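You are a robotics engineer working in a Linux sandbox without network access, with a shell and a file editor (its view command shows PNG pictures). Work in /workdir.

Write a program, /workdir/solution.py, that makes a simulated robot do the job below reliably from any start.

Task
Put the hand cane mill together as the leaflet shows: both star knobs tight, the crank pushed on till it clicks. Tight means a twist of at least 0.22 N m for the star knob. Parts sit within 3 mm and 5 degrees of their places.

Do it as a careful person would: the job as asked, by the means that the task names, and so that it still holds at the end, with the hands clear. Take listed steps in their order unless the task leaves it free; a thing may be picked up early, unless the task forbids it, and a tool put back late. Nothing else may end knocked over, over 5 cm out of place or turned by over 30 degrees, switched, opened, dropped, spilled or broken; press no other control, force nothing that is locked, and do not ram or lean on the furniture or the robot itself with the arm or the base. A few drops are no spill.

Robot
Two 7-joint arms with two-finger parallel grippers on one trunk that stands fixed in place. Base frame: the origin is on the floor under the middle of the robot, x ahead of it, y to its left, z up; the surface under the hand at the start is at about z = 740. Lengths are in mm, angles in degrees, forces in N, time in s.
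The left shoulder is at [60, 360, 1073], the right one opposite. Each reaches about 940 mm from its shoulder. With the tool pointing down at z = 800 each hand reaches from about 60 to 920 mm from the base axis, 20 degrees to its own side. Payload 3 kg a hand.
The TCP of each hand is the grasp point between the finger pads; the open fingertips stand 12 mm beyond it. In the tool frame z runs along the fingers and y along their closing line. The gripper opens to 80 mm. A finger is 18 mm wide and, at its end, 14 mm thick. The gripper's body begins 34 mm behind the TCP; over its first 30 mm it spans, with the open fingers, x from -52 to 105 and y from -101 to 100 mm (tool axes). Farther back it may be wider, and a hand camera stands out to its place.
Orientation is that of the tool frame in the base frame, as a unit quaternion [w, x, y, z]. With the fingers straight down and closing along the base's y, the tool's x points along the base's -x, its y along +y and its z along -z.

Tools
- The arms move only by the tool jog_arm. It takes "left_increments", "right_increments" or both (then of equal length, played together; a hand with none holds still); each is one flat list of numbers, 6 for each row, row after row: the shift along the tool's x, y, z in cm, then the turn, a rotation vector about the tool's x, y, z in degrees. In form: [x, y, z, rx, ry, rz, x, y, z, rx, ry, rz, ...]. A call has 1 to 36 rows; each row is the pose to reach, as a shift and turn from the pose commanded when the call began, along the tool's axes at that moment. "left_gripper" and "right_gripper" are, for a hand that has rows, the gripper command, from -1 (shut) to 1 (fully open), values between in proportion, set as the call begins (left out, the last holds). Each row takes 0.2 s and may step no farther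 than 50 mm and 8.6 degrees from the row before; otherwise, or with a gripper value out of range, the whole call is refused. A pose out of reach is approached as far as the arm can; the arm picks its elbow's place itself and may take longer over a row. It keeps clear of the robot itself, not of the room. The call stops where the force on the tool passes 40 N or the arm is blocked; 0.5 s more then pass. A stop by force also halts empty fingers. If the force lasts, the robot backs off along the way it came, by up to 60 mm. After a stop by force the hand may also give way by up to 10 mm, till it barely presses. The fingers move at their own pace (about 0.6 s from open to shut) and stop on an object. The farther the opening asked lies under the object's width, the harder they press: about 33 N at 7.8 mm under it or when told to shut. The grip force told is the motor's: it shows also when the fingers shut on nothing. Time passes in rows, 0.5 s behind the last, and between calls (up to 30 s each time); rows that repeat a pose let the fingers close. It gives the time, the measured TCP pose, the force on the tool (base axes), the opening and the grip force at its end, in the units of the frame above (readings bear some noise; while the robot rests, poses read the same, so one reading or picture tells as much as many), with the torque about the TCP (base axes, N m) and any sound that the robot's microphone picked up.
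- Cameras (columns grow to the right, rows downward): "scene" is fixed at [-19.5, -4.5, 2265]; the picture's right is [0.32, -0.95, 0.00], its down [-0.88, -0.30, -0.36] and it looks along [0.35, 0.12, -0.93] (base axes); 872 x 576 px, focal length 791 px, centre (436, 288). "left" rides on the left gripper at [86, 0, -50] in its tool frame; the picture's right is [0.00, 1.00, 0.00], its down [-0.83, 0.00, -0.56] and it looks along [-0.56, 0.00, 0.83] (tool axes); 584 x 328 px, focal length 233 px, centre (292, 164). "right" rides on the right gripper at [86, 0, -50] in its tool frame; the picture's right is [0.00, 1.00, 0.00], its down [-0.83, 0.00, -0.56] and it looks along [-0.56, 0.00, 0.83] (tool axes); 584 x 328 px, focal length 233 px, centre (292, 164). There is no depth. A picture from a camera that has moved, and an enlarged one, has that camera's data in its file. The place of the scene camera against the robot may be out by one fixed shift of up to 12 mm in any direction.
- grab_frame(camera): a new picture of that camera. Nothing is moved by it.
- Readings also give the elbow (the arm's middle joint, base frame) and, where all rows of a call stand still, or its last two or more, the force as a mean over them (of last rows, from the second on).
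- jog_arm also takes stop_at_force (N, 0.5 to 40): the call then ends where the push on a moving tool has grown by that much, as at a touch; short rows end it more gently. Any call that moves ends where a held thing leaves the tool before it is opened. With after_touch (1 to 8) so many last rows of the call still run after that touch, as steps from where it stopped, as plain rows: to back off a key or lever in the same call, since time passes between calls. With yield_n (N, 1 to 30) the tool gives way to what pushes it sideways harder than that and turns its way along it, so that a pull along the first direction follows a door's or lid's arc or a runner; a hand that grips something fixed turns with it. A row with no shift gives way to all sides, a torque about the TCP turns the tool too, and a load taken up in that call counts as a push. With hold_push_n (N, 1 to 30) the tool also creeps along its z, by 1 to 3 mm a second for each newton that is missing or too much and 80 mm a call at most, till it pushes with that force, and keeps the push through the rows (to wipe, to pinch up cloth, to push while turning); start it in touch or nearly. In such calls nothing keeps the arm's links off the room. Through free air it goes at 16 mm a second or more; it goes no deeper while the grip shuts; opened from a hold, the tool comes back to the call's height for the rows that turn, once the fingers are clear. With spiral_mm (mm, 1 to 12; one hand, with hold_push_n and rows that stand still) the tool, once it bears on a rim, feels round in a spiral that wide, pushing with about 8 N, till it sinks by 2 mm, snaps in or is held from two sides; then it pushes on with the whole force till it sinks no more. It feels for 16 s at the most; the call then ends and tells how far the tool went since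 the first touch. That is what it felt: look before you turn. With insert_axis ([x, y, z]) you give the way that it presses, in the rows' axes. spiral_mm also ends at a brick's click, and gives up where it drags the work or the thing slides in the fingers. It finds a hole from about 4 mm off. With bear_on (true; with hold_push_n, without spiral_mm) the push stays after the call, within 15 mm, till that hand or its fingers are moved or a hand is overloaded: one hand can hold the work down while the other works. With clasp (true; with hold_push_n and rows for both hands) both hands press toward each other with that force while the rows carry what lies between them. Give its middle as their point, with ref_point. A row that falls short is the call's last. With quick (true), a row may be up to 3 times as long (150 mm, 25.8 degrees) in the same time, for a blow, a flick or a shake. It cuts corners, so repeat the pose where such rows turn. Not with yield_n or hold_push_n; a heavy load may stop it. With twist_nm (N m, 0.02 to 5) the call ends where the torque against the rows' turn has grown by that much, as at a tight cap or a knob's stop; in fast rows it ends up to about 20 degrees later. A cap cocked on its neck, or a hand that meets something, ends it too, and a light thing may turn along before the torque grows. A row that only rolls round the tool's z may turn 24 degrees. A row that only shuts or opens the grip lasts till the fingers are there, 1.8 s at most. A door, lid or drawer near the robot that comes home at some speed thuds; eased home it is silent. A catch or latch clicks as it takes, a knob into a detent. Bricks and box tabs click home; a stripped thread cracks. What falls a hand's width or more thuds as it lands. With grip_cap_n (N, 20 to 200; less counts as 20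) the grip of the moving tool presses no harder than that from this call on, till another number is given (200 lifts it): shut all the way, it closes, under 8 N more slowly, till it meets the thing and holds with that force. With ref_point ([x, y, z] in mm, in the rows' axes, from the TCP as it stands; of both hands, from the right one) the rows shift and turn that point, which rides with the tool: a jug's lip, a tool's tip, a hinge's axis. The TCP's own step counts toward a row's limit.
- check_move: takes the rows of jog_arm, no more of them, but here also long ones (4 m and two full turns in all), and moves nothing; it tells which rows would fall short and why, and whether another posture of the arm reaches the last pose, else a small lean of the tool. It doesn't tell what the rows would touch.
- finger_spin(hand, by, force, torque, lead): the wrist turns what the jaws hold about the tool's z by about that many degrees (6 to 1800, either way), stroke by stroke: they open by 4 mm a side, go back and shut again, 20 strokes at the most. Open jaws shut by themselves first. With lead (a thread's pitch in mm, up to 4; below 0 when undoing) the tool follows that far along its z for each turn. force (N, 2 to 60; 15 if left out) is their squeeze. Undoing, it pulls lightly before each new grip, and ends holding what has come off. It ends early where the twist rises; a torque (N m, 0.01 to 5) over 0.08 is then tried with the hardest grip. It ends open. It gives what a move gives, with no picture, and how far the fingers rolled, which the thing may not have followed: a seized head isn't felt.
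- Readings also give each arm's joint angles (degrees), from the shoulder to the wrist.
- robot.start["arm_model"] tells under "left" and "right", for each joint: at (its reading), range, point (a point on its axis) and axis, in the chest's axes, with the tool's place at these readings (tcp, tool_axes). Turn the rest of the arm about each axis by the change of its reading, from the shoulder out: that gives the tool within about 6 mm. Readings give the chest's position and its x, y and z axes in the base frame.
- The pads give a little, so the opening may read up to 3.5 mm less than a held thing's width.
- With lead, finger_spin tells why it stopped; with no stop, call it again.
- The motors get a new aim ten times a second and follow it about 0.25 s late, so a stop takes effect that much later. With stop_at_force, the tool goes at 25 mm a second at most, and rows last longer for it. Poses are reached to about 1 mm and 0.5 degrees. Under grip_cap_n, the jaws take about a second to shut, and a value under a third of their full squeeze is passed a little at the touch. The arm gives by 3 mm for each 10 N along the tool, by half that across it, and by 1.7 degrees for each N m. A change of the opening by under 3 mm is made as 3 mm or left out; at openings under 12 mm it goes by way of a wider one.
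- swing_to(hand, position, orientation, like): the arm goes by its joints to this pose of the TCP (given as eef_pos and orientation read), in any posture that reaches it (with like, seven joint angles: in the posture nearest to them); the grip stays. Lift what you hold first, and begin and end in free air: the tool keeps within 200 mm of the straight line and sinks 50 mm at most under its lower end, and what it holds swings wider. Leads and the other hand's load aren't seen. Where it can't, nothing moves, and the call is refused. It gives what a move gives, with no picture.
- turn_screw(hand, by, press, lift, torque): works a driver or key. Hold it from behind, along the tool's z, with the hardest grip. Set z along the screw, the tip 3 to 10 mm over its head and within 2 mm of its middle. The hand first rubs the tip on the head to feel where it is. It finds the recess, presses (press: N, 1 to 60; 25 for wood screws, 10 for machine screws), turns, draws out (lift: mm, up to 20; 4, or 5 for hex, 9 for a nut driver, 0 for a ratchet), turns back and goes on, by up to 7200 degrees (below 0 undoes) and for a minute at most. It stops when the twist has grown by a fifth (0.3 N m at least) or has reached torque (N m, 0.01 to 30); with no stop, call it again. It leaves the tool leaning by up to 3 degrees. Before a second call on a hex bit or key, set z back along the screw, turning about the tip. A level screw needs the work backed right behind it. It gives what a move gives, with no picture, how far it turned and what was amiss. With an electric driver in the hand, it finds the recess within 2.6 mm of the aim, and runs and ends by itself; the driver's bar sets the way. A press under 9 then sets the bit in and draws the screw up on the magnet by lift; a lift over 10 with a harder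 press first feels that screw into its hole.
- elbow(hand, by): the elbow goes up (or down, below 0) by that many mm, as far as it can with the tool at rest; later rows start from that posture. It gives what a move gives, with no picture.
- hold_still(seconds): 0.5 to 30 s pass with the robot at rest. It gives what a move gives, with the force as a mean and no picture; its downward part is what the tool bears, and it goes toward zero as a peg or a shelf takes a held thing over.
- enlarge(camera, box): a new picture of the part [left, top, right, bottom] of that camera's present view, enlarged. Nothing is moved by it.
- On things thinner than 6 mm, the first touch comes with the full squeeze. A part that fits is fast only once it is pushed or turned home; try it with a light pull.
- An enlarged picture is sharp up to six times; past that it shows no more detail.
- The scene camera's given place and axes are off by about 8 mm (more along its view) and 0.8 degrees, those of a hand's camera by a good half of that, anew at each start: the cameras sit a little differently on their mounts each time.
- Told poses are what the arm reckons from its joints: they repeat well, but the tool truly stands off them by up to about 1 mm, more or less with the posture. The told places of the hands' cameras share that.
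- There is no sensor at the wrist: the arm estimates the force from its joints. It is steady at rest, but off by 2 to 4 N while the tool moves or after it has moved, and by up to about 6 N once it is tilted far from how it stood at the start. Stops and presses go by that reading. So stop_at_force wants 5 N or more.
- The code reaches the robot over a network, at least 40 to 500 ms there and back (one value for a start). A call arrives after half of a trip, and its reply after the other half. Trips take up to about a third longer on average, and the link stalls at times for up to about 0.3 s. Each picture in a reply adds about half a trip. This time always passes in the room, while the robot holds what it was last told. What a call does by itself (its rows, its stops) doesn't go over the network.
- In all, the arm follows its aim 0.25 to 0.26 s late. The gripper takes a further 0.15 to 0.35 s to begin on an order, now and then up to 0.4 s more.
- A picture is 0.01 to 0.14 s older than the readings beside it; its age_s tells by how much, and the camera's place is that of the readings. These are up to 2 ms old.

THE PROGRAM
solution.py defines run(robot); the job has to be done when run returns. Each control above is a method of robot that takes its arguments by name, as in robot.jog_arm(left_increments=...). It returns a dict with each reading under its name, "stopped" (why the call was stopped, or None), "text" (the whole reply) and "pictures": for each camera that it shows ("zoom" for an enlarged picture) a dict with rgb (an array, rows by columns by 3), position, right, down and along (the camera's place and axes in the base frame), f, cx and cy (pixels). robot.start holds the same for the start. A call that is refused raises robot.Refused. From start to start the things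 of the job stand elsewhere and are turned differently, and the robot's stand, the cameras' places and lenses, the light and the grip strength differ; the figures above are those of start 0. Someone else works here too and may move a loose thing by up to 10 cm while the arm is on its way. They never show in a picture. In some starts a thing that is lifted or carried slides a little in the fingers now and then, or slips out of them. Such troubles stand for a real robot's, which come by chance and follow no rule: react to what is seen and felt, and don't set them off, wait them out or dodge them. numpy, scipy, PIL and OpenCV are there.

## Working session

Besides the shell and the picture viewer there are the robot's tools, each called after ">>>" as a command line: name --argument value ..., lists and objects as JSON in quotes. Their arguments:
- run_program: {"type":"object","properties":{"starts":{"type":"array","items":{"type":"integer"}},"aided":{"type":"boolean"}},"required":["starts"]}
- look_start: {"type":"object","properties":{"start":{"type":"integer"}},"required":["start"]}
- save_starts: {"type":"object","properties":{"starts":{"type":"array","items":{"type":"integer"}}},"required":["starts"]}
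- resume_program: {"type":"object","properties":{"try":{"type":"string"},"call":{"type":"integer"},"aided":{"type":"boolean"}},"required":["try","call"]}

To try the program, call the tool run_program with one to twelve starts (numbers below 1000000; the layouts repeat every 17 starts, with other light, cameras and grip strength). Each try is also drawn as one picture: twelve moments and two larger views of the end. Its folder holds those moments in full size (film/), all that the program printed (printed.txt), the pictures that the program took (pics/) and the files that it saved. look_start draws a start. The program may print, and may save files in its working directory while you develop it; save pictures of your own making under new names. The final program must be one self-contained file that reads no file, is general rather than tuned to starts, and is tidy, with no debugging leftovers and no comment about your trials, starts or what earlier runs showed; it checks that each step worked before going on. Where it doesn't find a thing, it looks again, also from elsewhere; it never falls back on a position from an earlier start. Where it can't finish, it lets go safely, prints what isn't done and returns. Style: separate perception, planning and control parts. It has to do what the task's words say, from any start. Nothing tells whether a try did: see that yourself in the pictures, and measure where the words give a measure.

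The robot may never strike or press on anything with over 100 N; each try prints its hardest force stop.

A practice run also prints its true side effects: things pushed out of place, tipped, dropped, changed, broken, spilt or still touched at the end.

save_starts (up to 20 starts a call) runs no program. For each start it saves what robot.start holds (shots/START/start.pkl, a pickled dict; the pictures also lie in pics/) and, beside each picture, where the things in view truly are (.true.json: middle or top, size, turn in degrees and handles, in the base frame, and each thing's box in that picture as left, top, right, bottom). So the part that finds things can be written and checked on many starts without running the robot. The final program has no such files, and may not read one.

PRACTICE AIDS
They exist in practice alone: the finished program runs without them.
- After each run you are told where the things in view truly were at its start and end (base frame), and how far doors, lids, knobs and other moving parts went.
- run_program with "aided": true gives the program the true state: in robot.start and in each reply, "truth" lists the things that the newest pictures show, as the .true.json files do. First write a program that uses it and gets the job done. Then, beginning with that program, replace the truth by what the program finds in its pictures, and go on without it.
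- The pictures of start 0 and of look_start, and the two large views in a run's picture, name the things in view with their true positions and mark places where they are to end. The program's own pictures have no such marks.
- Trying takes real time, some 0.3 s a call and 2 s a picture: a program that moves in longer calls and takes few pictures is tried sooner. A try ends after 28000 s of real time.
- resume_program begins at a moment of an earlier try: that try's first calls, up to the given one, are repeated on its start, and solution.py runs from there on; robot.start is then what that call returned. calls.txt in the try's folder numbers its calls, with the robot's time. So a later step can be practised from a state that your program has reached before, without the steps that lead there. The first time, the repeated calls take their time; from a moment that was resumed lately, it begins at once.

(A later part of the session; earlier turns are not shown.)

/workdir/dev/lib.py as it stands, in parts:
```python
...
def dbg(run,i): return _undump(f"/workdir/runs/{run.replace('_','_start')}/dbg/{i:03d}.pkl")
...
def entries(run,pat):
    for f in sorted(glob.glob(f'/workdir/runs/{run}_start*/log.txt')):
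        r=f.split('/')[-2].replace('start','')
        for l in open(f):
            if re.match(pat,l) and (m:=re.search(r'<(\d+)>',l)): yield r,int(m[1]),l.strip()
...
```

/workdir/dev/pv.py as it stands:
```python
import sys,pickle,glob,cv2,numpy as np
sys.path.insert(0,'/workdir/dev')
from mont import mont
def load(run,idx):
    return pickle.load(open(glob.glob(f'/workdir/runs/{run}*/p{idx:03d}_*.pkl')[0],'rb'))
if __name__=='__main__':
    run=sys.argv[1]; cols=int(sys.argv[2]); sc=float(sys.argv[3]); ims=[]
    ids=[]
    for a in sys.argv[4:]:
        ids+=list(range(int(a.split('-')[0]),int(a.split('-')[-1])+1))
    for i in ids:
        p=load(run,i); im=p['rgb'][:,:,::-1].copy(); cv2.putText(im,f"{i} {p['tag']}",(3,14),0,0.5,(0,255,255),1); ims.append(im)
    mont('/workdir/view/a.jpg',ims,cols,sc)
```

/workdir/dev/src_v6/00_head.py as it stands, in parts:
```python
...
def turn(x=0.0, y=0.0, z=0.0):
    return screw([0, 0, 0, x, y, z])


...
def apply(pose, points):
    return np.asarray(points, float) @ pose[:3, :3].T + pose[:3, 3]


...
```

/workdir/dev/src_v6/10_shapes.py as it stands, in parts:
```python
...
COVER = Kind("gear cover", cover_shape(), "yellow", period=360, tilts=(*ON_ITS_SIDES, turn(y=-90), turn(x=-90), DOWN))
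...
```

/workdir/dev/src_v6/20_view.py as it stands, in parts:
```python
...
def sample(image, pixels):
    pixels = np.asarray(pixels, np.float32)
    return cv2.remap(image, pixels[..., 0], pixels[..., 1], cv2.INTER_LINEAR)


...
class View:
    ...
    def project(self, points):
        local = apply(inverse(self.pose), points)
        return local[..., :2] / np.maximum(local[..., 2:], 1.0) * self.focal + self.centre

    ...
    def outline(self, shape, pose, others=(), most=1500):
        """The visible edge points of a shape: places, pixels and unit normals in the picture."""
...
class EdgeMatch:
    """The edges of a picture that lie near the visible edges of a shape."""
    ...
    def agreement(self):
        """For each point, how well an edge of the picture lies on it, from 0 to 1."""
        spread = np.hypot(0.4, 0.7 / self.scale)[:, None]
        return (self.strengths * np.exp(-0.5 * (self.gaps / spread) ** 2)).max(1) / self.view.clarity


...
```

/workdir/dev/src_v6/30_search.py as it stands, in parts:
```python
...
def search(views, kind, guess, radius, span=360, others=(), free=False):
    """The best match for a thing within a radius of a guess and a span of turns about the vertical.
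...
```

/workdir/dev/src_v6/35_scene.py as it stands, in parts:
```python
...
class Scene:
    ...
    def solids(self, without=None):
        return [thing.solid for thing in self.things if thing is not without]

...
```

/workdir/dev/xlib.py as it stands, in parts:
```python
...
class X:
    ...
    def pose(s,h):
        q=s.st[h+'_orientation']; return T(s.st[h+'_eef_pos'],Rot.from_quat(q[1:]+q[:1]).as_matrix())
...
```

View /workdir/view/a.jpg

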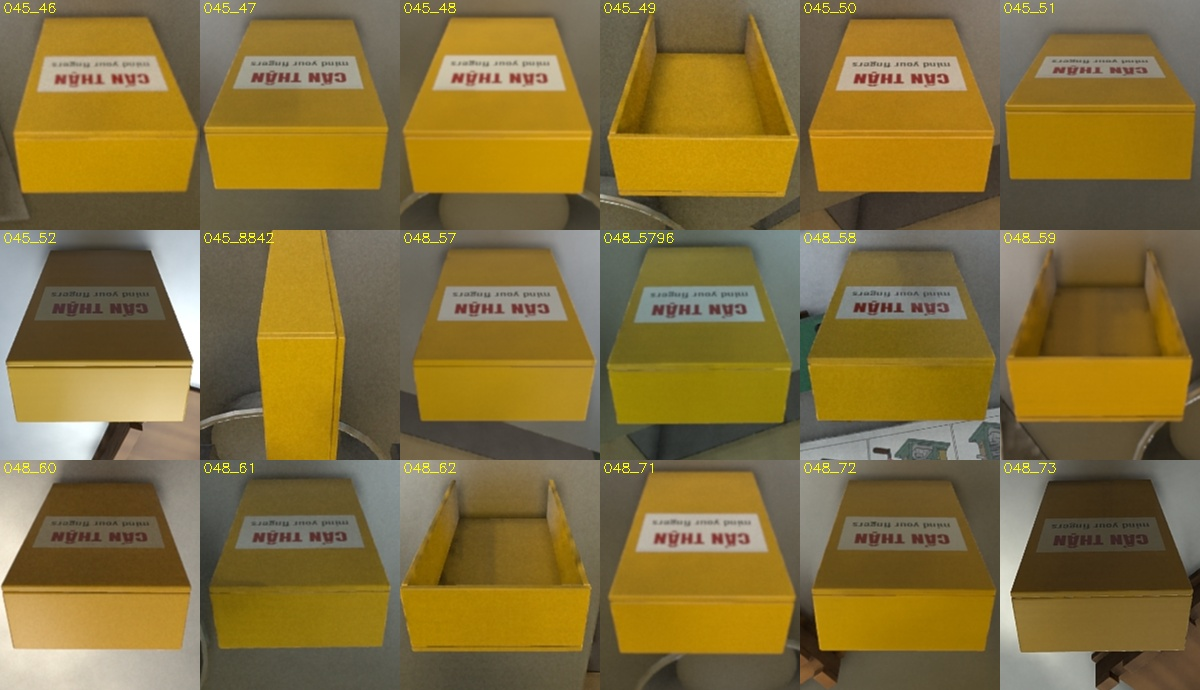

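```bash
cd /workdir && cat > /tmp/c11.py <<'E'
from lib import *
def own_edges(views,shape,pose,rival,others):
    out=[]
    for v in views:
        m=EdgeMatch(v,shape,pose,1,others); px=v.outline(shape,rival,others)[1]
        if len(px)==0 or len(m.points)==0: continue
        own=cKDTree(px).query(v.project(m.points))[0]>2+3*m.scale
        out.append(m.agreement()[own])
    return out
for run in sys.argv[1:]:
  seen=set()
  for r,i,l in entries(run,'(identify|inspect) gear'):
    if (r,l[:4]) in seen: continue
    seen.add((r,l[:4]))
    views,data=dbg(r,i); s=data[0]
    if l.startswith('ident'):
        if not data[-1]: continue
        th=s.things[-1]; oth=s.solids(th)
    else:
        th=search(views,COVER,data[1].pose,10,20,s.solids(data[1])); oth=s.solids(data[1])
    p,q=th.pose,th.pose@turn(z=180)
    a,b=own_edges(views,COVER.shape,p,q,oth),own_edges(views,COVER.shape,q,p,oth)
    f=lambda x:'%.2f(%d)'%(np.concatenate(x).sum()/(len(np.concatenate(x))+5),len(np.concatenate(x)))
    print(r,l[:4],f(a),f(b),end=' | ' if l[:4]=='iden' else '\n')
E
dev/py /tmp/c11.py 048 045 041| cut -c1-150
```

```text
048_57 iden 0.37(74) 0.06(36) | 048_57 insp 0.82(46) 0.02(90)
048_5796 iden 0.55(81) 0.23(77) | 048_5796 insp 0.82(46) 0.40(88)
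048_58 iden 0.54(78) 0.19(66) | 048_58 insp 0.70(46) 0.14(91)
048_59 iden 0.03(25) 0.55(53) | 048_59 insp 0.12(46) 0.39(90)
048_60 iden 0.58(79) 0.03(76) | 048_60 insp 0.81(46) 0.15(91)
048_61 iden 0.51(70) 0.28(60) | 048_61 insp 0.79(46) 0.14(89)
048_62 iden 0.40(75) 0.05(62) | 048_62 insp 0.35(90) 0.09(46)
048_71 iden 0.24(46) 0.33(67) | 048_71 insp 0.86(46) 0.52(91)
048_72 iden 0.66(64) 0.12(73) | 048_72 insp 0.77(46) 0.06(90)
048_73 iden 0.59(76) 0.01(61) | 048_73 insp 0.73(46) 0.08(88)
045_46 iden 0.61(76) 0.11(76) | 045_46 insp 0.96(46) 0.08(90)
045_47 iden 0.58(77) 0.34(64) | 045_47 insp 0.81(46) 0.17(90)
045_48 iden 0.28(46) 0.11(56) | 045_48 insp 0.92(46) 0.02(90)
045_49 iden 0.56(90) 0.02(48) | 045_49 insp 0.38(91) 0.03(46)
045_50 iden 0.66(81) 0.08(77) | 045_50 insp 0.83(46) 0.02(90)
045_51 iden 0.63(77) 0.06(54) | 045_51 insp 0.81(46) 0.31(94)
045_52 iden 0.50(78) 0.11(71) | 045_52 insp 0.62(46) 0.05(90)
045_8842 iden 0.56(64) 0.03(64) | 045_8842 insp 0.00(0) 0.00(0)
041_34 iden 0.63(77) 0.03(56) | 041_34 insp 0.78(46) 0.19(94)
041_36 iden 0.51(66) 0.03(65) | 041_36 insp 0.00(0) 0.00(0)
041_37 iden 0.84(44) 0.01(68) | 041_37 insp 0.84(46) 0.56(90)
041_38 iden 0.74(63) 0.09(74) | 041_38 insp 0.83(46) 0.04(90)
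041_39 iden 0.59(77) 0.02(64) | 041_39 insp 0.78(46) 0.10(88)
041_40 iden 0.39(80) 0.18(77) | 041_40 insp 0.81(46) 0.03(91)
041_41 iden 0.59(78) 0.01(69) | 041_41 insp 0.85(46) 0.08(92)
041_42 iden 0.54(61) 0.06(26) | 041_42 insp 0.45(91) 0.06(46)
041_43 iden 0.60(80) 0.08(78) | 041_43 insp 0.80(46) 0.16(90)
041_45 iden 0.50(69) 0.06(60) | 041_45 insp 0.49(92) 0.04(46)
```

```bash
cd /workdir && cat > /tmp/c12.py <<'E'
from lib import *
for r,i,l in list(entries('045','inspect gear'))[:3]+[e for e in entries('048','inspect gear') if e[0] in('048_71','048_57')]:
    views,data=dbg(r,i); s=data[0]; th=search(views,COVER,data[1].pose,10,20,s.solids(data[1])); v=views[-1]
    ys,zs=np.arange(-34,34,.25),np.arange(30,135,.25)
    g=np.stack(np.meshgrid([-15.7],ys,zs,indexing='ij'),-1)[0]
    b=sample(np.float32(v.rgb[:,:,2]),v.project(apply(th.pose,g.reshape(-1,3)).reshape(g.shape)))
    m=b>(np.percentile(b,20)+np.percentile(b,93))/2
    print(r,ys[m.sum(1)>20][[0,-1]],zs[m.sum(0)>60][[0,-1]])
E
dev/py /tmp/c12.py; grep -n "^def box" -A6 src/00_head.py
```

```text
045_46 [-30.25  30.5 ] [ 68.75 110.5 ]
045_47 [-30.5   30.25] [ 68.5 109.5]
045_48 [-30.5  30.5] [ 68.5  110.75]
048_57 [-30.25  30.25] [ 68.   109.25]
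048_71 [-30.25  30.25] [ 67.5  109.75]
048_71 [-31.   30.5] [ 63.75 108.75]
121:def box(x, y, z, tint=None):
122-    """A box from a range along each axis; a single number is a half width."""
123-    return Piece(list(itertools.product(*[(-r, r) if np.isscalar(r) else r for r in (x, y, z)])), tint)
124-
125-
126-def lathe(profile, tint=None, at=(0, 0), sides=24):
127-    """A round piece about an upright axis, from pairs of radius and height."""
```

```bash
cd /workdir && cat /tmp/c11.py && cat src/30_search.py
```

```text
from lib import *
def own_edges(views,shape,pose,rival,others):
    out=[]
    for v in views:
        m=EdgeMatch(v,shape,pose,1,others); px=v.outline(shape,rival,others)[1]
        if len(px)==0 or len(m.points)==0: continue
        own=cKDTree(px).query(v.project(m.points))[0]>2+3*m.scale
        out.append(m.agreement()[own])
    return out
for run in sys.argv[1:]:
  seen=set()
  for r,i,l in entries(run,'(identify|inspect) gear'):
    if (r,l[:4]) in seen: continue
    seen.add((r,l[:4]))
    views,data=dbg(r,i); s=data[0]
    if l.startswith('ident'):
        if not data[-1]: continue
        th=s.things[-1]; oth=s.solids(th)
    else:
        th=search(views,COVER,data[1].pose,10,20,s.solids(data[1])); oth=s.solids(data[1])
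    p,q=th.pose,th.pose@turn(z=180)
    a,b=own_edges(views,COVER.shape,p,q,oth),own_edges(views,COVER.shape,q,p,oth)
    f=lambda x:'%.2f(%d)'%(np.concatenate(x).sum()/(len(np.concatenate(x))+5),len(np.concatenate(x)))
    print(r,l[:4],f(a),f(b),end=' | ' if l[:4]=='iden' else '\n')


FAIR_MATCH, SHARP_MATCH = 0.22, 0.6
FIXED = 0.001


def grown(mask, pixels):
    side = 2 * int(round(pixels)) + 1
    return cv2.dilate(mask, np.ones((side, side), np.uint8))


def tint_score(view, kind, pose, others=()):
    """The share of a thing's picture that has its tint, less the share of its surroundings that has."""
    free = view.silhouette([*view.blockers, *others]) == 0
    whole, inside = (view.silhouette([(kind.shape, pose)], tint) for tint in (..., kind.tint))
    margin = min(2 + 4 * view.scale(pose[:3, 3]), 20)
    tinted = view.tinted(kind.tint)
    columns, rows = np.round(view.project(view.face(kind.shape, pose, kind.tint, others, 150))).astype(int).T
    inner, outer = tinted[rows, columns], tinted[free & (grown(inside, margin) > grown(whole, 1))]
    return (inner.sum() + 2) / (len(inner) + 3) - outer.sum() / (len(outer) + 0.1 * inside.sum() + 5)


def rated(views, kind, pose, others=()):
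    """A thing at a pose, rated by how well the views agree with it. A roller counts as not rolled."""
    if kind in (SHORT_ROLLER, LONG_ROLLER):
        pose = pose @ turn(y=np.degrees(np.arctan2(pose[2, 0], pose[2, 2])))
    agreement = np.concatenate([EdgeMatch(view, kind.shape, pose, 1, others).agreement() for view in views])
    score = agreement.sum() / (len(agreement) + 5)
    if kind.tint:
        score *= ramp(np.mean([tint_score(view, kind, pose, others) for view in views]), -0.3, 0.9)
    return Thing(kind, pose, score, len(agreement) * score ** 1.7)


def bare_table(view, frame):
    """The pixels of bare table top round the frame: the plain grey stretches that come near it."""
    redness, yellowness, _ = view.hues
    rough = (cv2.blur(view.edges, (3, 3)) > 0.7) | (abs(redness) > 0.18) | (abs(yellowness) > 0.35)
    offsets = abs(apply(inverse(frame.pose), view.ground))[..., :2]
    around, near = ((offsets < limits).all(-1) for limits in ((470, 800), (240, 480)))
    _, labels = cv2.connectedComponents(np.uint8(around > grown(rough | view.hidden, 3)), connectivity=4)
    return np.isin(labels, np.unique(labels[near])) & (labels > 0)


def table_top(view, frame, bare):
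    """The space over and under the table, which stands square with the frame."""
    x, y, _ = apply(inverse(frame.pose), view.ground[bare]).T
    return Shape([box((x.min(), x.max()), (y.min(), y.max()), 1000).moved(frame.pose)])


def strangers(view, table, bare, known):
    """The room that unknown things on the table may take up."""
    explained = grown(np.uint8(bare), 3) | grown(view.silhouette(known), 8) | grown(view.hidden, 14)
    rest = (table.clearance(view.ground.reshape(-1, 3)) < 0).reshape(bare.shape) > explained
    least = np.ones([int(38 * view.scale(table.middle))] * 2, np.uint8)
    count, labels = cv2.connectedComponents(cv2.morphologyEx(np.uint8(rest), cv2.MORPH_OPEN, least))
    outlines = [cv2.convexHull(cv2.findNonZero(np.uint8(labels == label)))[:, 0] for label in range(1, count)]
    return [(Shape([Piece(np.vstack([view.on_level(outline, TABLE + z) for z in (0, 120)]))], 6.0), np.eye(4))
            for outline in outlines]


def hints(view, kind, others):
    """How much each pixel hints at a kind, beyond what the others explain. Bare steel has no tint,
    and shows by its edges or by hiding something green."""
    solids = [*view.blockers, *others]
    free = grown(view.silhouette(solids), 3) == 0
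    if kind.tint:
        return view.tinted(kind.tint) * free
    return view.edges * free + (1 - view.tinted("green")) * (grown(1 - view.silhouette(solids, "green"), 2) == 0)


def blobs(views, kind, others, table, heights, most):
    """Points where the views hint at a kind over a patch of its size."""
    radius = kind.patch[1]
    step = max(radius / 6, 3)
    ahead, aside = np.arange(150, 1250, step), np.arange(-900, 1000, step)
    ground = np.stack(np.meshgrid(ahead, aside, TABLE, indexing="ij"), -1)[:, :, 0]
    signs = [cv2.GaussianBlur(hints(view, kind, others), (0, 0), np.clip(view.scale(ground).min() * step / 2, 0.5, 4))
             for view in views]
    layers = []
    for height in heights:
        flat = np.mean([sample(sign, view.project(ground + (0, 0, height))) for sign, view in zip(signs, views)], 0)
        patch, around = (cv2.GaussianBlur(flat, (0, 0), size * radius / step) for size in (0.6, 1.5))
        layers.append(patch - around)
    contrast = np.max(layers, axis=0)
    ground[..., 2] += np.take(heights, np.argmax(layers, axis=0))
    peaks = (contrast == grown(contrast, radius / step / 1.5)) & (contrast > 0.04)
    spots = ground[peaks][np.argsort(-contrast[peaks])]
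    return spots[table.clearance(spots) < -min(0.7 * radius, 45)][:most]


def sweep(view, kind, poses, radius, step, others=(), most=3):
    """The likeliest few of some poses, each tried at all level shifts within a radius."""
    across = np.arange(-(radius // step), radius // step + 1) * step
    shifts = np.array([(x, y, 0) for x in across for y in across if np.hypot(x, y) <= radius])
    blur = np.clip(step * view.scale(poses[0][:3, 3]), 1, 16)
    bearings = np.array([cv2.GaussianBlur(grown(edges, blur / 2), (0, 0), blur / 2) for edges in view.bearings])
    tinted = view.tinted(kind.tint) if kind.tint else None

    def cells(points):
        pixels = np.clip(np.round(view.project(points + shifts[:, None])).astype(int), 0, view.size - 1)
        return pixels[..., 1], pixels[..., 0]

    tried = []
    for pose in poses:
        points, _, normals = view.outline(kind.shape, pose, others, 160)
        bearing = np.round(np.arctan2(normals[:, 1], normals[:, 0]) / np.pi * BEARINGS).astype(int) % BEARINGS
        scores = bearings[(bearing, *cells(points))].sum(1) / 255 / (len(points) + 5)
        if kind.tint:
            face = view.face(kind.shape, pose, kind.tint, others)
            scores += 0.4 * tinted[cells(face)].sum(1) / (len(face) + 1)
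        tried += [(scores[k], shift(*shifts[k]) @ pose) for k in np.argsort(-scores)[:3]]
    chosen = []
    for _, pose in sorted(tried, key=lambda entry: -entry[0]):
        if len(chosen) < most and all(displacement(kind.shape, pose, other) > 2.5 * step for other in chosen):
            chosen.append(pose)
    return chosen


def displacement(shape, first, second):
    """How far the corner that moves most goes between two poses."""
    return np.linalg.norm(apply(first, shape.corners) - apply(second, shape.corners), axis=1).max()


def standing_slack(level, angle=10):
    return [level, level, FIXED, FIXED, FIXED, angle]


def best(things):
    return max(things, key=lambda thing: thing.evidence)


def search(views, kind, guess, radius, span=360, others=(), free=False):
    """The best match for a thing within a radius of a guess and a span of turns about the vertical.
    Unless it is free, it keeps the height and the tilt of the guess."""
    spot, span = apply(guess, kind.patch[0]), min(span, kind.span(guess))
    step = max(kind.shape.radius / 18, 1.5 / views[-1].scale(spot), 1.5)
    farthest = np.linalg.norm((apply(guess, kind.shape.corners) - spot)[:, :2], axis=1).max()
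    count = int(np.radians(span) * farthest / step / 3)
    poses = [shift(*spot) @ turn(z=k * span / (2 * count + 1)) @ shift(*-spot) @ guess
             for k in range(-count, count + 1)]
    slack, reach = ([8, 8, 8, 15, 15, 15], 4 * step) if free else (standing_slack(3 * step, min(span, 10)), 2 * step)
    fitted = [fit(views, kind.shape, pose, slack, reach, others, shift(*apply(pose, kind.shape.middle)))
              for pose in sweep(views[-1], kind, poses, radius, step, others)]
    return best(rated(views, kind, pose, others) for pose in fitted)


def recognise(views, kind, spot, lies, others):
    """Matches for a thing that lies over the table in each of some ways, where the last view shows a spot."""
    for lie in lies:
        middle = apply(lie, kind.patch[0])
        guess = shift(*views[-1].on_level(views[-1].project(spot), TABLE + middle[2]) - middle) @ lie
        yield search(views, kind, guess, 6 + 0.4 * kind.patch[1], others=others)


def recognise_askew(views, kind, spot, others):
    """Matches for a thing at a spot that may lie on or against something, from views of several sides."""
    for tilt in (*kind.rests, *map(tipped, BALL)):
        guess = shift(*spot - apply(tilt, kind.patch[0])) @ tilt
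        yield search(views, kind, guess, 6 + 0.3 * kind.patch[1], others=others, free=True)


def reconsider(views, seen, kinds, others):
    """A match, unless the views clearly favour one of its likes at the same place or itself turned round."""
    middle = seen.kind.shape.middle
    turned = [seen.pose @ shift(*middle) @ turn(*half_turn) @ shift(*-middle) for half_turn in 180 * np.eye(3)]
    rival = best([rated(views, kind, seen.pose, others) for kind in kinds]
                 + [rated(views, seen.kind, pose, others) for pose in turned])
    return rival if rival.evidence > 1.08 * seen.evidence else seen


def survey(camera, overview, wanted, known, table, tumbled=False):
    """Finds things of the wanted kinds, which may look alike, each at a spot of its own."""
    others = [thing.solid for thing in known]
    kinds = list(dict.fromkeys(wanted))
    first, rows = kinds[0], []
    height, spacing = apply(first.lies[0], first.patch[0])[2], max(first.patch[1], 22)
    for spot in blobs([overview], first, others, table, [height], len(wanted) + 10):
        view = camera.close_up(overview, spot, 2 * max(kind.shape.radius for kind in kinds))
        found = {kind: best(recognise([view], kind, spot, kind.lies if tumbled else kind.lies[:1], others))
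                 for kind in kinds}
        row = [replace(found[kind]) for kind in wanted]
        rivals = [other for other in rows if np.linalg.norm(best(row).spot - best(other).spot) < spacing]
        if best(row).convinces and all(best(row).evidence > best(other).evidence for other in rivals):
            rows = [other for other in rows if other not in rivals] + [row]
        if first.tint and sum(best(row).score > 1.3 * first.chance for row in rows) >= len(wanted):
            break
    if not rows:
        return []
    pairs = linear_sum_assignment([[np.log1p(thing.evidence) for thing in row] for row in rows], maximize=True)
    return [rows[i][j] for i, j in zip(*pairs) if rows[i][j].convinces]
```

```bash
cd /workdir && cat src/10_shapes.py src/20_view.py
```

```text
# The mill's axes: the origin is on the table midway between the uprights, y runs
# along the rollers towards the gears and z is up.
SIDES = (-1, 1)
UPRIGHT = 58.5
STUD = 21.35
POCKET = 93.8
PLATE = 10.0
PAN_LEDGE = 12.0
POST_TOP = 155.0
STUD_TOP = 179.5
LONG_SHAFT = 100.0
PITCH = 1.25


def frame_shape():
    pieces = [loft([(70.2, (-80.1, 117.6), 0), (70.2, (-80.1, 117.6), 6.1), (66.3, (-76.2, 113.7), PLATE)], "green")]
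    for side in SIDES:
        thick = side * UPRIGHT + np.array([-7.8, 7.8])
        pieces.append(loft([(44.5, thick, PLATE), (28.8, thick, 51.8)], "green"))
        for post in SIDES:
            wide, narrow = (post * np.array([inner, 28.8]) for inner in (13.9, 15.5))
            top, tip = (STUD_TOP, 3.0) if post == side else (164.4, 2.5)
            pieces += [loft([(wide, thick, 51.8), (wide, thick, 150.9), (narrow, thick, POST_TOP)], "green"),
                       lathe([(3.8, POST_TOP), (3.8, top - 2), (tip, top)], at=(post * STUD, side * UPRIGHT), sides=16),
                       lathe([(5.2, PLATE), (5.2, 12)], at=(post * 58.5, 17.2 + side * 83.7), sides=12)]
        pieces += [box((side * 57.05, side * 61.4), 29.9, (PLATE, 15), "green"),
                   box((side * 37.3, side * 41.2), (72.1, 115.5), (PLATE, 16.3), "green"),
                   box(41.2, (POCKET + side * 17.15, POCKET + side * 21.7), (PLATE, 16.3), "green")]
    return Shape(pieces, 2.5)


def pan_shape():
    outer = np.array([(43.3, 50.4), (41.9, 53.6), (38.7, 55), (-38.7, 55), (-41.9, 53.6), (-43.3, 50.4)])
    outer = np.vstack([outer, -outer])
    inner = outer * [0.936, 0.95]
    rings = [(outer, 0), (outer, 22), (outer * [0.97, 0.976], 23.5), (inner, 22), (inner, 0)]
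    walls = [Piece([(*ring[k - j], z) for ring, z in rings for j in (0, 1)]) for k in range(len(outer))]
    ledges = [box(40, (side * 46, side * 52.5), (2, PAN_LEDGE)) for side in SIDES]
    return Shape([box(41, 53, (0, 2)), *walls, *ledges], 2.5)


def block_shape(height, top_groove, bottom_groove, pin=False):
    angles = np.linspace(0, np.pi, 7)
    across, deep = 6.5 * np.cos(angles), 6.5 * np.sin(angles)
    pieces = [Piece([(12.5 * end, across[j], z) for end in SIDES for j in (k, k + 1)
                     for z in (deep[j] * bottom_groove, height - deep[j] * top_groove)], "brass") for k in range(6)]
    for side in SIDES:
        pieces.append(box(12.5, (side * 6.5, side * 13), (0, height), "brass"))
        pieces += [box((end * 8.75, end * 12.5), (side * 13, side * 19), (0, height), "brass") for end in SIDES]
    if pin:
        pieces.append(lathe([(4, height), (4, 28), (2.7, 30)], "brass", sides=16))
    return Shape(pieces, 1.2)


def roller_shape(shaft):
    pieces = [rod(21.8, -44, 44), rod(5.8, 44, 80.2), rod(25.5, 80.2, 93.5, "black"),
              lathe([(5.8, -44), (5.8, 2 - shaft), (4.8, -shaft)])]
    return Shape([piece.moved(turn(x=-90)) for piece in pieces], 2.0)


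def bridge_shape():
    hole_rims = [rod(4.7, 9, 10.15, at=(i * UPRIGHT, j * STUD)) for i in SIDES for j in SIDES]
    return Shape([box(69, 29, (0, 10), "green"), *hole_rims], 2.0)


def knob_shape():
    outline = [(0, 0), (12.5, 7.2), (16.4, 3.7), (18, 1.4)]
    levels = [(0.88, 13), (1, 16.6), (1, 24.6), (0.86, 28)]
    lobe = Piece([(x * size, y * size * side, z) for x, y in outline for side in SIDES for size, z in levels], "black")
    return Shape([rod(9.1, 0, 13, "black"), *[lobe.moved(turn(z=30 + 60 * k)) for k in range(6)]], 1.2)


def cover_shape():
    walls = [box(15.7, (side * 33.8, side * 35.65), (0, 143), "yellow") for side in SIDES]
    return Shape([box((-15.7, -13.9), 35.65, (0, 143), "yellow"), box(15.7, 35.65, (141, 143), "yellow"), *walls], 2.5)


def crank_shape():
    pieces = [rod(12, 0, 24), rod(7.5, -0.15, 1), box((0, 98), 7, (16.6, 23.4)),
              lathe([(8.3, 24), (11.4, 32.6), (11.4, 88.4), (8.8, 94.5)], "wood", at=(88.7, 0))]
    return Shape([piece.moved(turn(x=90)) for piece in pieces])


def rack_shape():
    cheeks = [box(62, (side * 52.4, side * 64.1), (4, 37.5), "wood") for side in SIDES]
    return Shape([box(68, 69.7, (0, 4), "wood"), *cheeks], 3.0)


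def leaflet_shape():
    prop = Piece([(x, 209 * side, z) for x, z in ((3, 0), (150, 0), (150, 254)) for side in SIDES])
    return Shape([box((0, 297), 210, (-2, 0), "print").moved(turn(y=-60)), prop], 6.0)


@dataclass(frozen=True, eq=False)
class Kind:
    """A sort of thing. It looks the same after a turn of one period about its upright and, if reversible,
    upside down. It is laid out at a level over the table; on the table it can lie in any of its tilts.
    A match found by searching has to beat the score that chance can give its outline."""
    name: str
    shape: Shape
    tint: str
    count: int = 1
    period: float = 180.0
    reversible: bool = False
    level: float = 0.0
    tilts: tuple = (turn(),)
    chance: float = 0.3

    @cached_property
    def patch(self):
        """The middle and the radius of the part that has the tint."""
        places, _, tints = self.shape.skin
        places = places[tints == (self.tint or "")]
        return places.mean(0), 1.2 * np.sqrt(places.var(0).sum())

    @cached_property
    def rests(self):
        """Its poses on a level at height zero, from the right way up to upside down."""
        return [self.shape.grounded(tilt) for tilt in self.tilts]

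    @cached_property
    def lies(self):
        """Its poses at any level, beginning with the one in which it is laid out."""
        return [shift(z=self.level)] * (self.level > 0) + self.rests

    def twins(self, pose):
        """The poses in which it is just the same as in this one."""
        ways_up = [pose] + [pose @ self.shape.grounded(DOWN)] * self.reversible
        return [way_up @ turn(z=angle) for way_up in ways_up for angle in np.arange(0, 360, max(self.period, 15))]

    def span(self, pose):
        """The turn about the vertical after which it looks the same, in this pose."""
        return self.period if abs(pose[2, 2]) > 0.99 else 360


ROUND = 1.0
ON_ITS_SIDES = (turn(), turn(y=90), turn(x=90))
FRAME = Kind("frame", frame_shape(), "green", period=360, chance=0.22)
PAN = Kind("juice pan", pan_shape(), None, tilts=(*ON_ITS_SIDES, DOWN), chance=0.35)
SIEVE = Kind("pulp sieve", Shape([box(38.2, 50.2, (0, 2.8)), box(17, 2.4, (2.8, 20.7))], 2.0), None,
             tilts=(turn(), turn(x=159.5)), chance=0.35)
FULL_PAN = replace(PAN, shape=Shape(PAN.shape.pieces + [piece.moved(shift(z=PAN_LEDGE))
                                                        for piece in SIEVE.shape.pieces], 2.0))
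LOW_BLOCK = Kind("low bearing block", block_shape(17.8, True, False), "brass", 2,
                 tilts=(*ON_ITS_SIDES, DOWN), chance=0.4)
TALL_BLOCK = replace(LOW_BLOCK, name="tall bearing block", shape=block_shape(49, True, True),
                     reversible=True, tilts=ON_ITS_SIDES)
PINNED_BLOCK = replace(LOW_BLOCK, name="pinned bearing block", shape=block_shape(17.8, False, True, pin=True),
                       tilts=(*ON_ITS_SIDES, turn(y=130), turn(x=143)))
SHORT_ROLLER = Kind("short roller", roller_shape(74), "black", period=360, level=35.8,
                    tilts=(turn(x=1.7),), chance=0.22)
LONG_ROLLER = replace(SHORT_ROLLER, name="long roller", shape=roller_shape(LONG_SHAFT))
BUFFER = Kind("rubber buffer", Shape([lathe([(9.6, 0), (11, 2), (11, 14), (9.6, 16)], "red")], 1.0), "red", 2, ROUND,
              reversible=True, tilts=(turn(), turn(y=90)))
BRIDGE = Kind("bridge plate", bridge_shape(), "green", reversible=True, level=14)
KNOB = Kind("star knob", knob_shape(), "black", 2, 60, tilts=(turn(), turn(y=64), turn(y=90), DOWN))
COVER = Kind("gear cover", cover_shape(), "yellow", period=360, tilts=(*ON_ITS_SIDES, turn(y=-90), turn(x=-90), DOWN))
CRANK = Kind("crank", crank_shape(), "wood", period=360, tilts=(turn(-2.2, 1.4), turn(-2.2, -1.4) @ DOWN))
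RACK = Kind("roller rack", rack_shape(), "wood", chance=0.22)
LEAFLET = Kind("leaflet", leaflet_shape(), "print", period=360, chance=0.2)
STAND = Kind("bridge stand", Shape([box(46, 29, (0, 14), "wood")], 3.0), "wood")


@dataclass(eq=False)
class Thing:
    """A thing of some kind. Its score tells how well it matched the pictures, and its evidence also how much
    of them it explained. A doubtful thing has to be looked at from several sides before it is taken."""
    kind: Kind
    pose: np.ndarray
    score: float = 0.0
    evidence: float = 0.0
    loose: bool = True
    doubtful: bool = False

    @property
    def convinces(self):
        return self.score > self.kind.chance

    @property
    def solid(self):
        return self.kind.shape, self.pose

    @property
    def middle(self):
        return apply(self.pose, self.kind.shape.middle)

    @property
    def spot(self):
        return apply(self.pose, self.kind.patch[0])


@lru_cache(maxsize=200)
def fingers_shape(opening):
    """The fingers in the tool's axes."""
    pieces = []
    for side in SIDES:
        def span(inner, outer):
            return side * (opening / 2 + np.array([inner, outer]))
        pieces += [loft([(8.8, layer, -5.2), (8.8, layer, 9.5), (6.5, layer, 12)])
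                   for layer in (span(0, 9.5), span(9.5, 14.5))]
        pieces += [loft([(9, span(7.9, 15.5), -5.2), (10.5, span(18, 26), -23)]), box(10.5, span(12, 26), (-34, -23))]
    return Shape(pieces, 1.0)


HAND_BODY = Shape([loft([(20, 100, -34), (29, 100, -60), (29, 100, -107)]), box((73, 106), 12, (-83, -50)),
                   loft([((20, 40), 5, -98), ((20, 30), 5, -90), ((74, 84), 5, -70)]), box((-52, -29), 16, (-80, -45)),
                   lathe([(44.5, -107), (44.5, -260)], sides=12), box(30, (-88, 100), (-146, -107))])


@lru_cache(maxsize=None)
def hand_shape(opening):
    return Shape(fingers_shape(opening).pieces + HAND_BODY.pieces, 3.0)

# =============================================================================
# Perception
# =============================================================================


def sample(image, pixels):
    pixels = np.asarray(pixels, np.float32)
    return cv2.remap(image, pixels[..., 0], pixels[..., 1], cv2.INTER_LINEAR)


def ramp(values, low, high):
    return np.clip((values - low) / (high - low), 0, 1)


def edge_strength(steep, askew=0.0):
    """From 0 for the grain of a picture to 1 for a strong edge that runs the expected way."""
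    return steep ** 4 / (steep ** 4 + (2.5 * askew) ** 4 + 2.5 ** 4) * np.sqrt(steep / (steep + 6))


def thinned(indices, most):
    return indices[np.linspace(0, len(indices) - 1, min(most, len(indices))).astype(int)]


# Each tint from a pixel's redness, yellowness and darkness.
TINTS = {
    "green": lambda r, y, d: ramp(-r, 0.12, 0.28) * ramp(y, -0.1, 0.05),
    "red": lambda r, y, d: ramp(r - 1.5 * y, 0.25, 0.45),
    "yellow": lambda r, y, d: (3 * ramp(y - r, 0.05, 0.15) + ramp(y - 2 * r, 0.2, 0.45)) / 4 * ramp(r, 0.11, 0.19),
    "brass": lambda r, y, d: ramp(r, 0.1, 0.2) * ramp(y, 0.2, 0.35) * ramp(y - r, 0, 0.15),
    "wood": lambda r, y, d: ramp(r, 0.12, 0.22) * ramp(y, 0.12, 0.22) * ramp(abs(y - r), 0.35, 0.15),
    "black": lambda r, y, d: ramp(d, 0.3, 0.55) * ramp(abs(r) + abs(y), 0.5, 0.3),
}
BEARINGS = 8


def in_sight(eye, points, shape, pose, others):
    """Which points of a shape neither that shape nor the others hide from an eye."""
    seen = np.ones(len(points), bool)
    blockers = [(blocker, place, 0.7) for blocker, place in others if place is not pose]
    for blocker, place, margin in [(shape, pose, 0.01), *blockers]:
        offset = apply(place, blocker.middle) - eye
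        near = seen & (np.linalg.norm(np.cross(unit(points - eye), offset), axis=1) < blocker.radius + 1)
        if near.any():
            back = inverse(place)
            seen[near] = ~blocker.hides(apply(back, points[near]), apply(back, eye), margin)
    return seen


def share_in_sight(eye, thing, others):
    """How much of what an eye could see of a thing the others leave free."""
    places, normals, _ = thing.kind.shape.skin
    points = apply(thing.pose, (places + 0.2 * normals)[thinned(np.arange(len(places)), 150)])
    return in_sight(eye, points, *thing.solid, others).sum() / (in_sight(eye, points, *thing.solid, ()).sum() + 1)


class View:
    """A picture with the pose, clarity and colour cast of its camera, and the shapes known to stand in its way."""

    def __init__(self, picture, correction=shift(), clarity=1.0, blockers=(), cast=(0, 0)):
        self.rgb = np.asarray(picture["rgb"])
        self.told = pose_from_axes(picture["position"], [picture[k] for k in ("right", "down", "along")])
        self.pose = self.told @ correction
        self.focal = picture["f"]
        self.centre = np.array([picture["cx"], picture["cy"]]) - 0.5
        self.size = np.array(self.rgb.shape[1::-1])
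        self.clarity = clarity
        self.cast = np.float32(cast)
        self.blockers = list(blockers)

    @property
    def eye(self):
        return self.pose[:3, 3]

    def is_overhead(self):
        """Whether the camera looks down on the table steeply enough to see between things and past the arms."""
        return unit(self.eye - (560, 130, TABLE))[2] > 0.87

    def project(self, points):
        local = apply(inverse(self.pose), points)
        return local[..., :2] / np.maximum(local[..., 2:], 1.0) * self.focal + self.centre

    def shows(self, pixels, border=3):
        return ((pixels > border) & (pixels < self.size - 1 - border)).all(axis=-1)

    def on_level(self, pixels, height):
        """The points at a given height that these pixels show."""
        flat = (np.asarray(pixels, float) - self.centre) / self.focal
        rays = flat @ self.pose[:3, :2].T + self.pose[:3, 2]
        return self.eye + rays * (height - self.eye[2]) / np.minimum(rays[..., 2:], -1e-3)

    @cached_property
    def ground(self):
        """The point at the table's height that each pixel shows."""
        return self.on_level(np.stack(np.meshgrid(*map(np.arange, self.size)), -1), TABLE)

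    def scale(self, points):
        """Pixels to the millimetre at these points."""
        return self.focal / np.maximum((points - self.eye) @ self.pose[:3, 2], 1.0)

    @cached_property
    def slopes(self):
        """Slopes of brightness and of two colour contrasts along x and y, in units of the grain."""
        root = np.sqrt(self.rgb.astype(np.float32) + 4)
        mix = np.float32([[0.3, 0.5, 0.2], [0.8, -0.8, 0], [0.35, 0.35, -0.7]])
        channels = cv2.GaussianBlur(root @ mix.T / root.mean(), (0, 0), 0.9)
        across, down = (cv2.Scharr(channels, -1, *order, scale=1 / 32) for order in ((1, 0), (0, 1)))
        grain = np.percentile(np.hypot(across, down)[::3, ::3], 40, axis=(0, 1))
        grain = np.hypot(grain, 0.0015).astype(np.float32)
        return across / grain, down / grain

    @cached_property
    def hues(self):
        rgb = cv2.GaussianBlur(self.rgb.astype(np.float32), (0, 0), 1.0)
        red, green, blue = cv2.split(np.log(rgb + np.median(rgb[::4, ::4]) / 18 + 0.5))
        coarse = cv2.resize(green, None, fx=1 / 16, fy=1 / 16, interpolation=cv2.INTER_AREA)
        around = np.maximum(median_filter(coarse, 9), np.median(coarse) - 0.15)
        return red - green - self.cast[0], green - blue - self.cast[1], cv2.resize(around, tuple(self.size)) - green

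    def tinted(self, tint):
        """How much each pixel has of a tint. Print shows not by its colour but by its many edges."""
        if tint == "print":
            return ramp(cv2.blur(self.edges, (17, 17)), 0.25, 0.6)
        return TINTS[tint](*self.hues)

    @cached_property
    def bearings(self):
        """For each direction, a picture of the edges that run that way, from 0 to 255."""
        across, down = self.slopes
        xx, yy, xy = (cv2.blur(np.einsum("ijk,ijk->ij", a, b), (3, 3))
                      for a, b in ((across, across), (down, down), (across, down)))
        clear = np.hypot(xx - yy, 2 * xy) + 1e-6
        strength = 255 * edge_strength(np.sqrt(clear)) / clear ** 2
        angles = np.arange(BEARINGS, dtype=np.float32) * np.float32(2 * np.pi / BEARINGS)
        return [(strength * np.maximum((xx - yy) * np.cos(a) + 2 * xy * np.sin(a), 0) ** 2).astype(np.uint8)
                for a in angles]

    @cached_property
    def edges(self):
        return np.max(self.bearings, axis=0) / np.float32(100)

    def silhouette(self, solids, tint=...):
        """The pixels that these shapes cover, or only those that show a given tint."""
        mask = np.zeros(self.size[::-1], np.uint8)
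        pieces = [(apply(pose, piece.corners), piece.tint) for shape, pose in solids for piece in shape.pieces]
        for corners, own in sorted(pieces, key=lambda piece: -np.linalg.norm(piece[0].mean(0) - self.eye)):
            if ((corners - self.eye) @ self.pose[:3, 2]).min() > 5:
                hull = cv2.convexHull(np.round(self.project(corners) * 8).astype(np.int32))
                cv2.fillConvexPoly(mask, hull, int(tint in (..., own)), shift=3)
        return mask

    @cached_property
    def hidden(self):
        return self.silhouette(self.blockers)

    def unhidden(self, points, shape, pose, others):
        """Which points of a shape are in the picture with nothing known in front of them."""
        return self.shows(self.project(points)) & in_sight(self.eye, points, shape, pose, [*self.blockers, *others])

    def outline(self, shape, pose, others=(), most=1500):
        """The visible edge points of a shape: places, pixels and unit normals in the picture."""
        place, along, first, second = shape.edges
        sight = apply(inverse(pose), self.eye) - place
        front, back = (first * sight).sum(1) > 0, (second * sight).sum(1) > 0
        drawn = np.flatnonzero((front != back) | (front & ((first * second).sum(1) < 0.6)))
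        drawn = thinned(drawn[self.shows(self.project(apply(pose, place[drawn])))], most)
        lifted = place[drawn] + 0.2 * unit(first[drawn] + second[drawn])
        drawn = drawn[self.unhidden(apply(pose, lifted), shape, pose, others)]
        points = apply(pose, place[drawn])
        pixels = self.project(points)
        tangents = self.project(points + along[drawn] @ pose[:3, :3].T) - pixels
        broadside = np.linalg.norm(tangents, axis=1) > 0.25 * self.scale(points)
        return points[broadside], pixels[broadside], unit(tangents[broadside])[:, ::-1] * [1, -1]

    def face(self, shape, pose, tint, others=(), most=40):
        """Visible points of a shape's skin that have a tint."""
        places, normals, tints = shape.skin
        facing = (normals * unit(apply(inverse(pose), self.eye) - places)).sum(1) > 0.3
        chosen = thinned(np.flatnonzero(facing & (tints == tint)), most)
        points = apply(pose, places[chosen] + 0.2 * normals[chosen])
        return points[self.unhidden(points, shape, pose, others)]


class EdgeMatch:
    """The edges of a picture that lie near the visible edges of a shape."""

    def __init__(self, view, shape, pose, reach, others=()):
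        self.view = view
        self.points, pixels, normals = view.outline(shape, pose, others)
        self.scale = view.scale(self.points)
        flat = (pixels - view.centre) / view.focal
        self.pull = np.c_[normals, -(normals * flat).sum(1)] @ view.pose[:3, :3].T
        self.gaps = self.strengths = np.zeros((len(pixels), 1))
        if len(pixels):
            self._find_peaks(pixels, normals, int(np.clip(reach * self.scale.max(), 3, 60)) + 2)

    def _find_peaks(self, pixels, normals, span):
        steps = np.arange(-span, span + 1)
        lines = pixels[:, None] + steps[:, None] * normals[:, None]
        tangents = (normals[:, ::-1] * [1, -1])[:, None]
        across, down = (sum(sample(slope, lines + k * tangents) for k in (-2, 0, 2)) / 3 for slope in self.view.slopes)
        nx, ny = normals.astype(np.float32).T[:, :, None, None]
        steep = np.linalg.norm(across * nx + down * ny, axis=2)
        askew = np.linalg.norm(across * ny - down * nx, axis=2)[:, 1:-1]
        before, here, after = steep[:, :-2], steep[:, 1:-1], steep[:, 2:]
        strength = edge_strength(here, askew) * ((here >= before) & (here > after))
        gaps = steps[1:-1] + np.clip((after - before) / (2 * np.maximum(2 * here - before - after, 1e-6)), -1, 1)
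        best = np.argsort(-strength, axis=1)[:, :6]
        self.strengths = np.take_along_axis(strength, best, 1)
        self.gaps = np.take_along_axis(gaps, best, 1) / self.scale[:, None]

    def levers(self, pose):
        """How far each edge point moves across its edge for a small screw in the axes of a pose."""
        pull = self.pull @ pose[:3, :3]
        return np.c_[pull, np.radians(np.cross(apply(inverse(pose), self.points), pull))]

    def vote(self, moved, spread):
        """The gap that each point has to close and the weight of that, after it has moved so far."""
        spread = np.hypot(spread, 0.5 / self.scale)
        odds = self.strengths * np.exp(-0.5 * ((self.gaps - moved[:, None]) / spread[:, None]) ** 2)
        total = odds.sum(1)
        return (odds * self.gaps).sum(1) / (total + 1e-9), total / (total + 0.25) / spread ** 2 / (6 + len(total) / 25)

    def agreement(self):
        """For each point, how well an edge of the picture lies on it, from 0 to 1."""
        spread = np.hypot(0.4, 0.7 / self.scale)[:, None]
        return (self.strengths * np.exp(-0.5 * (self.gaps / spread) ** 2)).max(1) / self.view.clarity


def settle(matches, levers, offset, slack, reach):
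    """The step of some parameters that lays the edges on the pictures', held back by their slack."""
    step = np.zeros(len(slack))
    for spread in np.geomspace(max(reach / 2, 0.25), max(reach / 6, 0.2), 8):
        stiffness, force = np.diag(slack ** -2.0), -offset / slack ** 2
        for match, lever in zip(matches, levers):
            gap, weight = match.vote(lever @ step, spread)
            stiffness += lever.T @ (lever * weight[:, None])
            force += lever.T @ (gap * weight)
        step = np.linalg.solve(stiffness, force)
    return step


def narrowing(reach):
    return [reach / 2 ** k for k in range(5) if reach / 2 ** k > 0.9] + [0.6]


def fit(views, shape, guess, slack, reach, others=(), axes=None):
    """The pose near a guess at which a shape's edges lie on those of the views.

    The slack tells how far the guess may be out along and about its own axes, or the ones given."""
    first = axes = guess if axes is None else axes
    within = inverse(axes) @ guess
    for now in narrowing(reach):
        matches = [EdgeMatch(view, shape, axes @ within, now, others) for view in views]
        levers = [match.levers(axes) for match in matches]
        axes = axes @ screw(settle(matches, levers, unscrew(inverse(first) @ axes), np.array(slack, float), now))
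    return axes @ within
```

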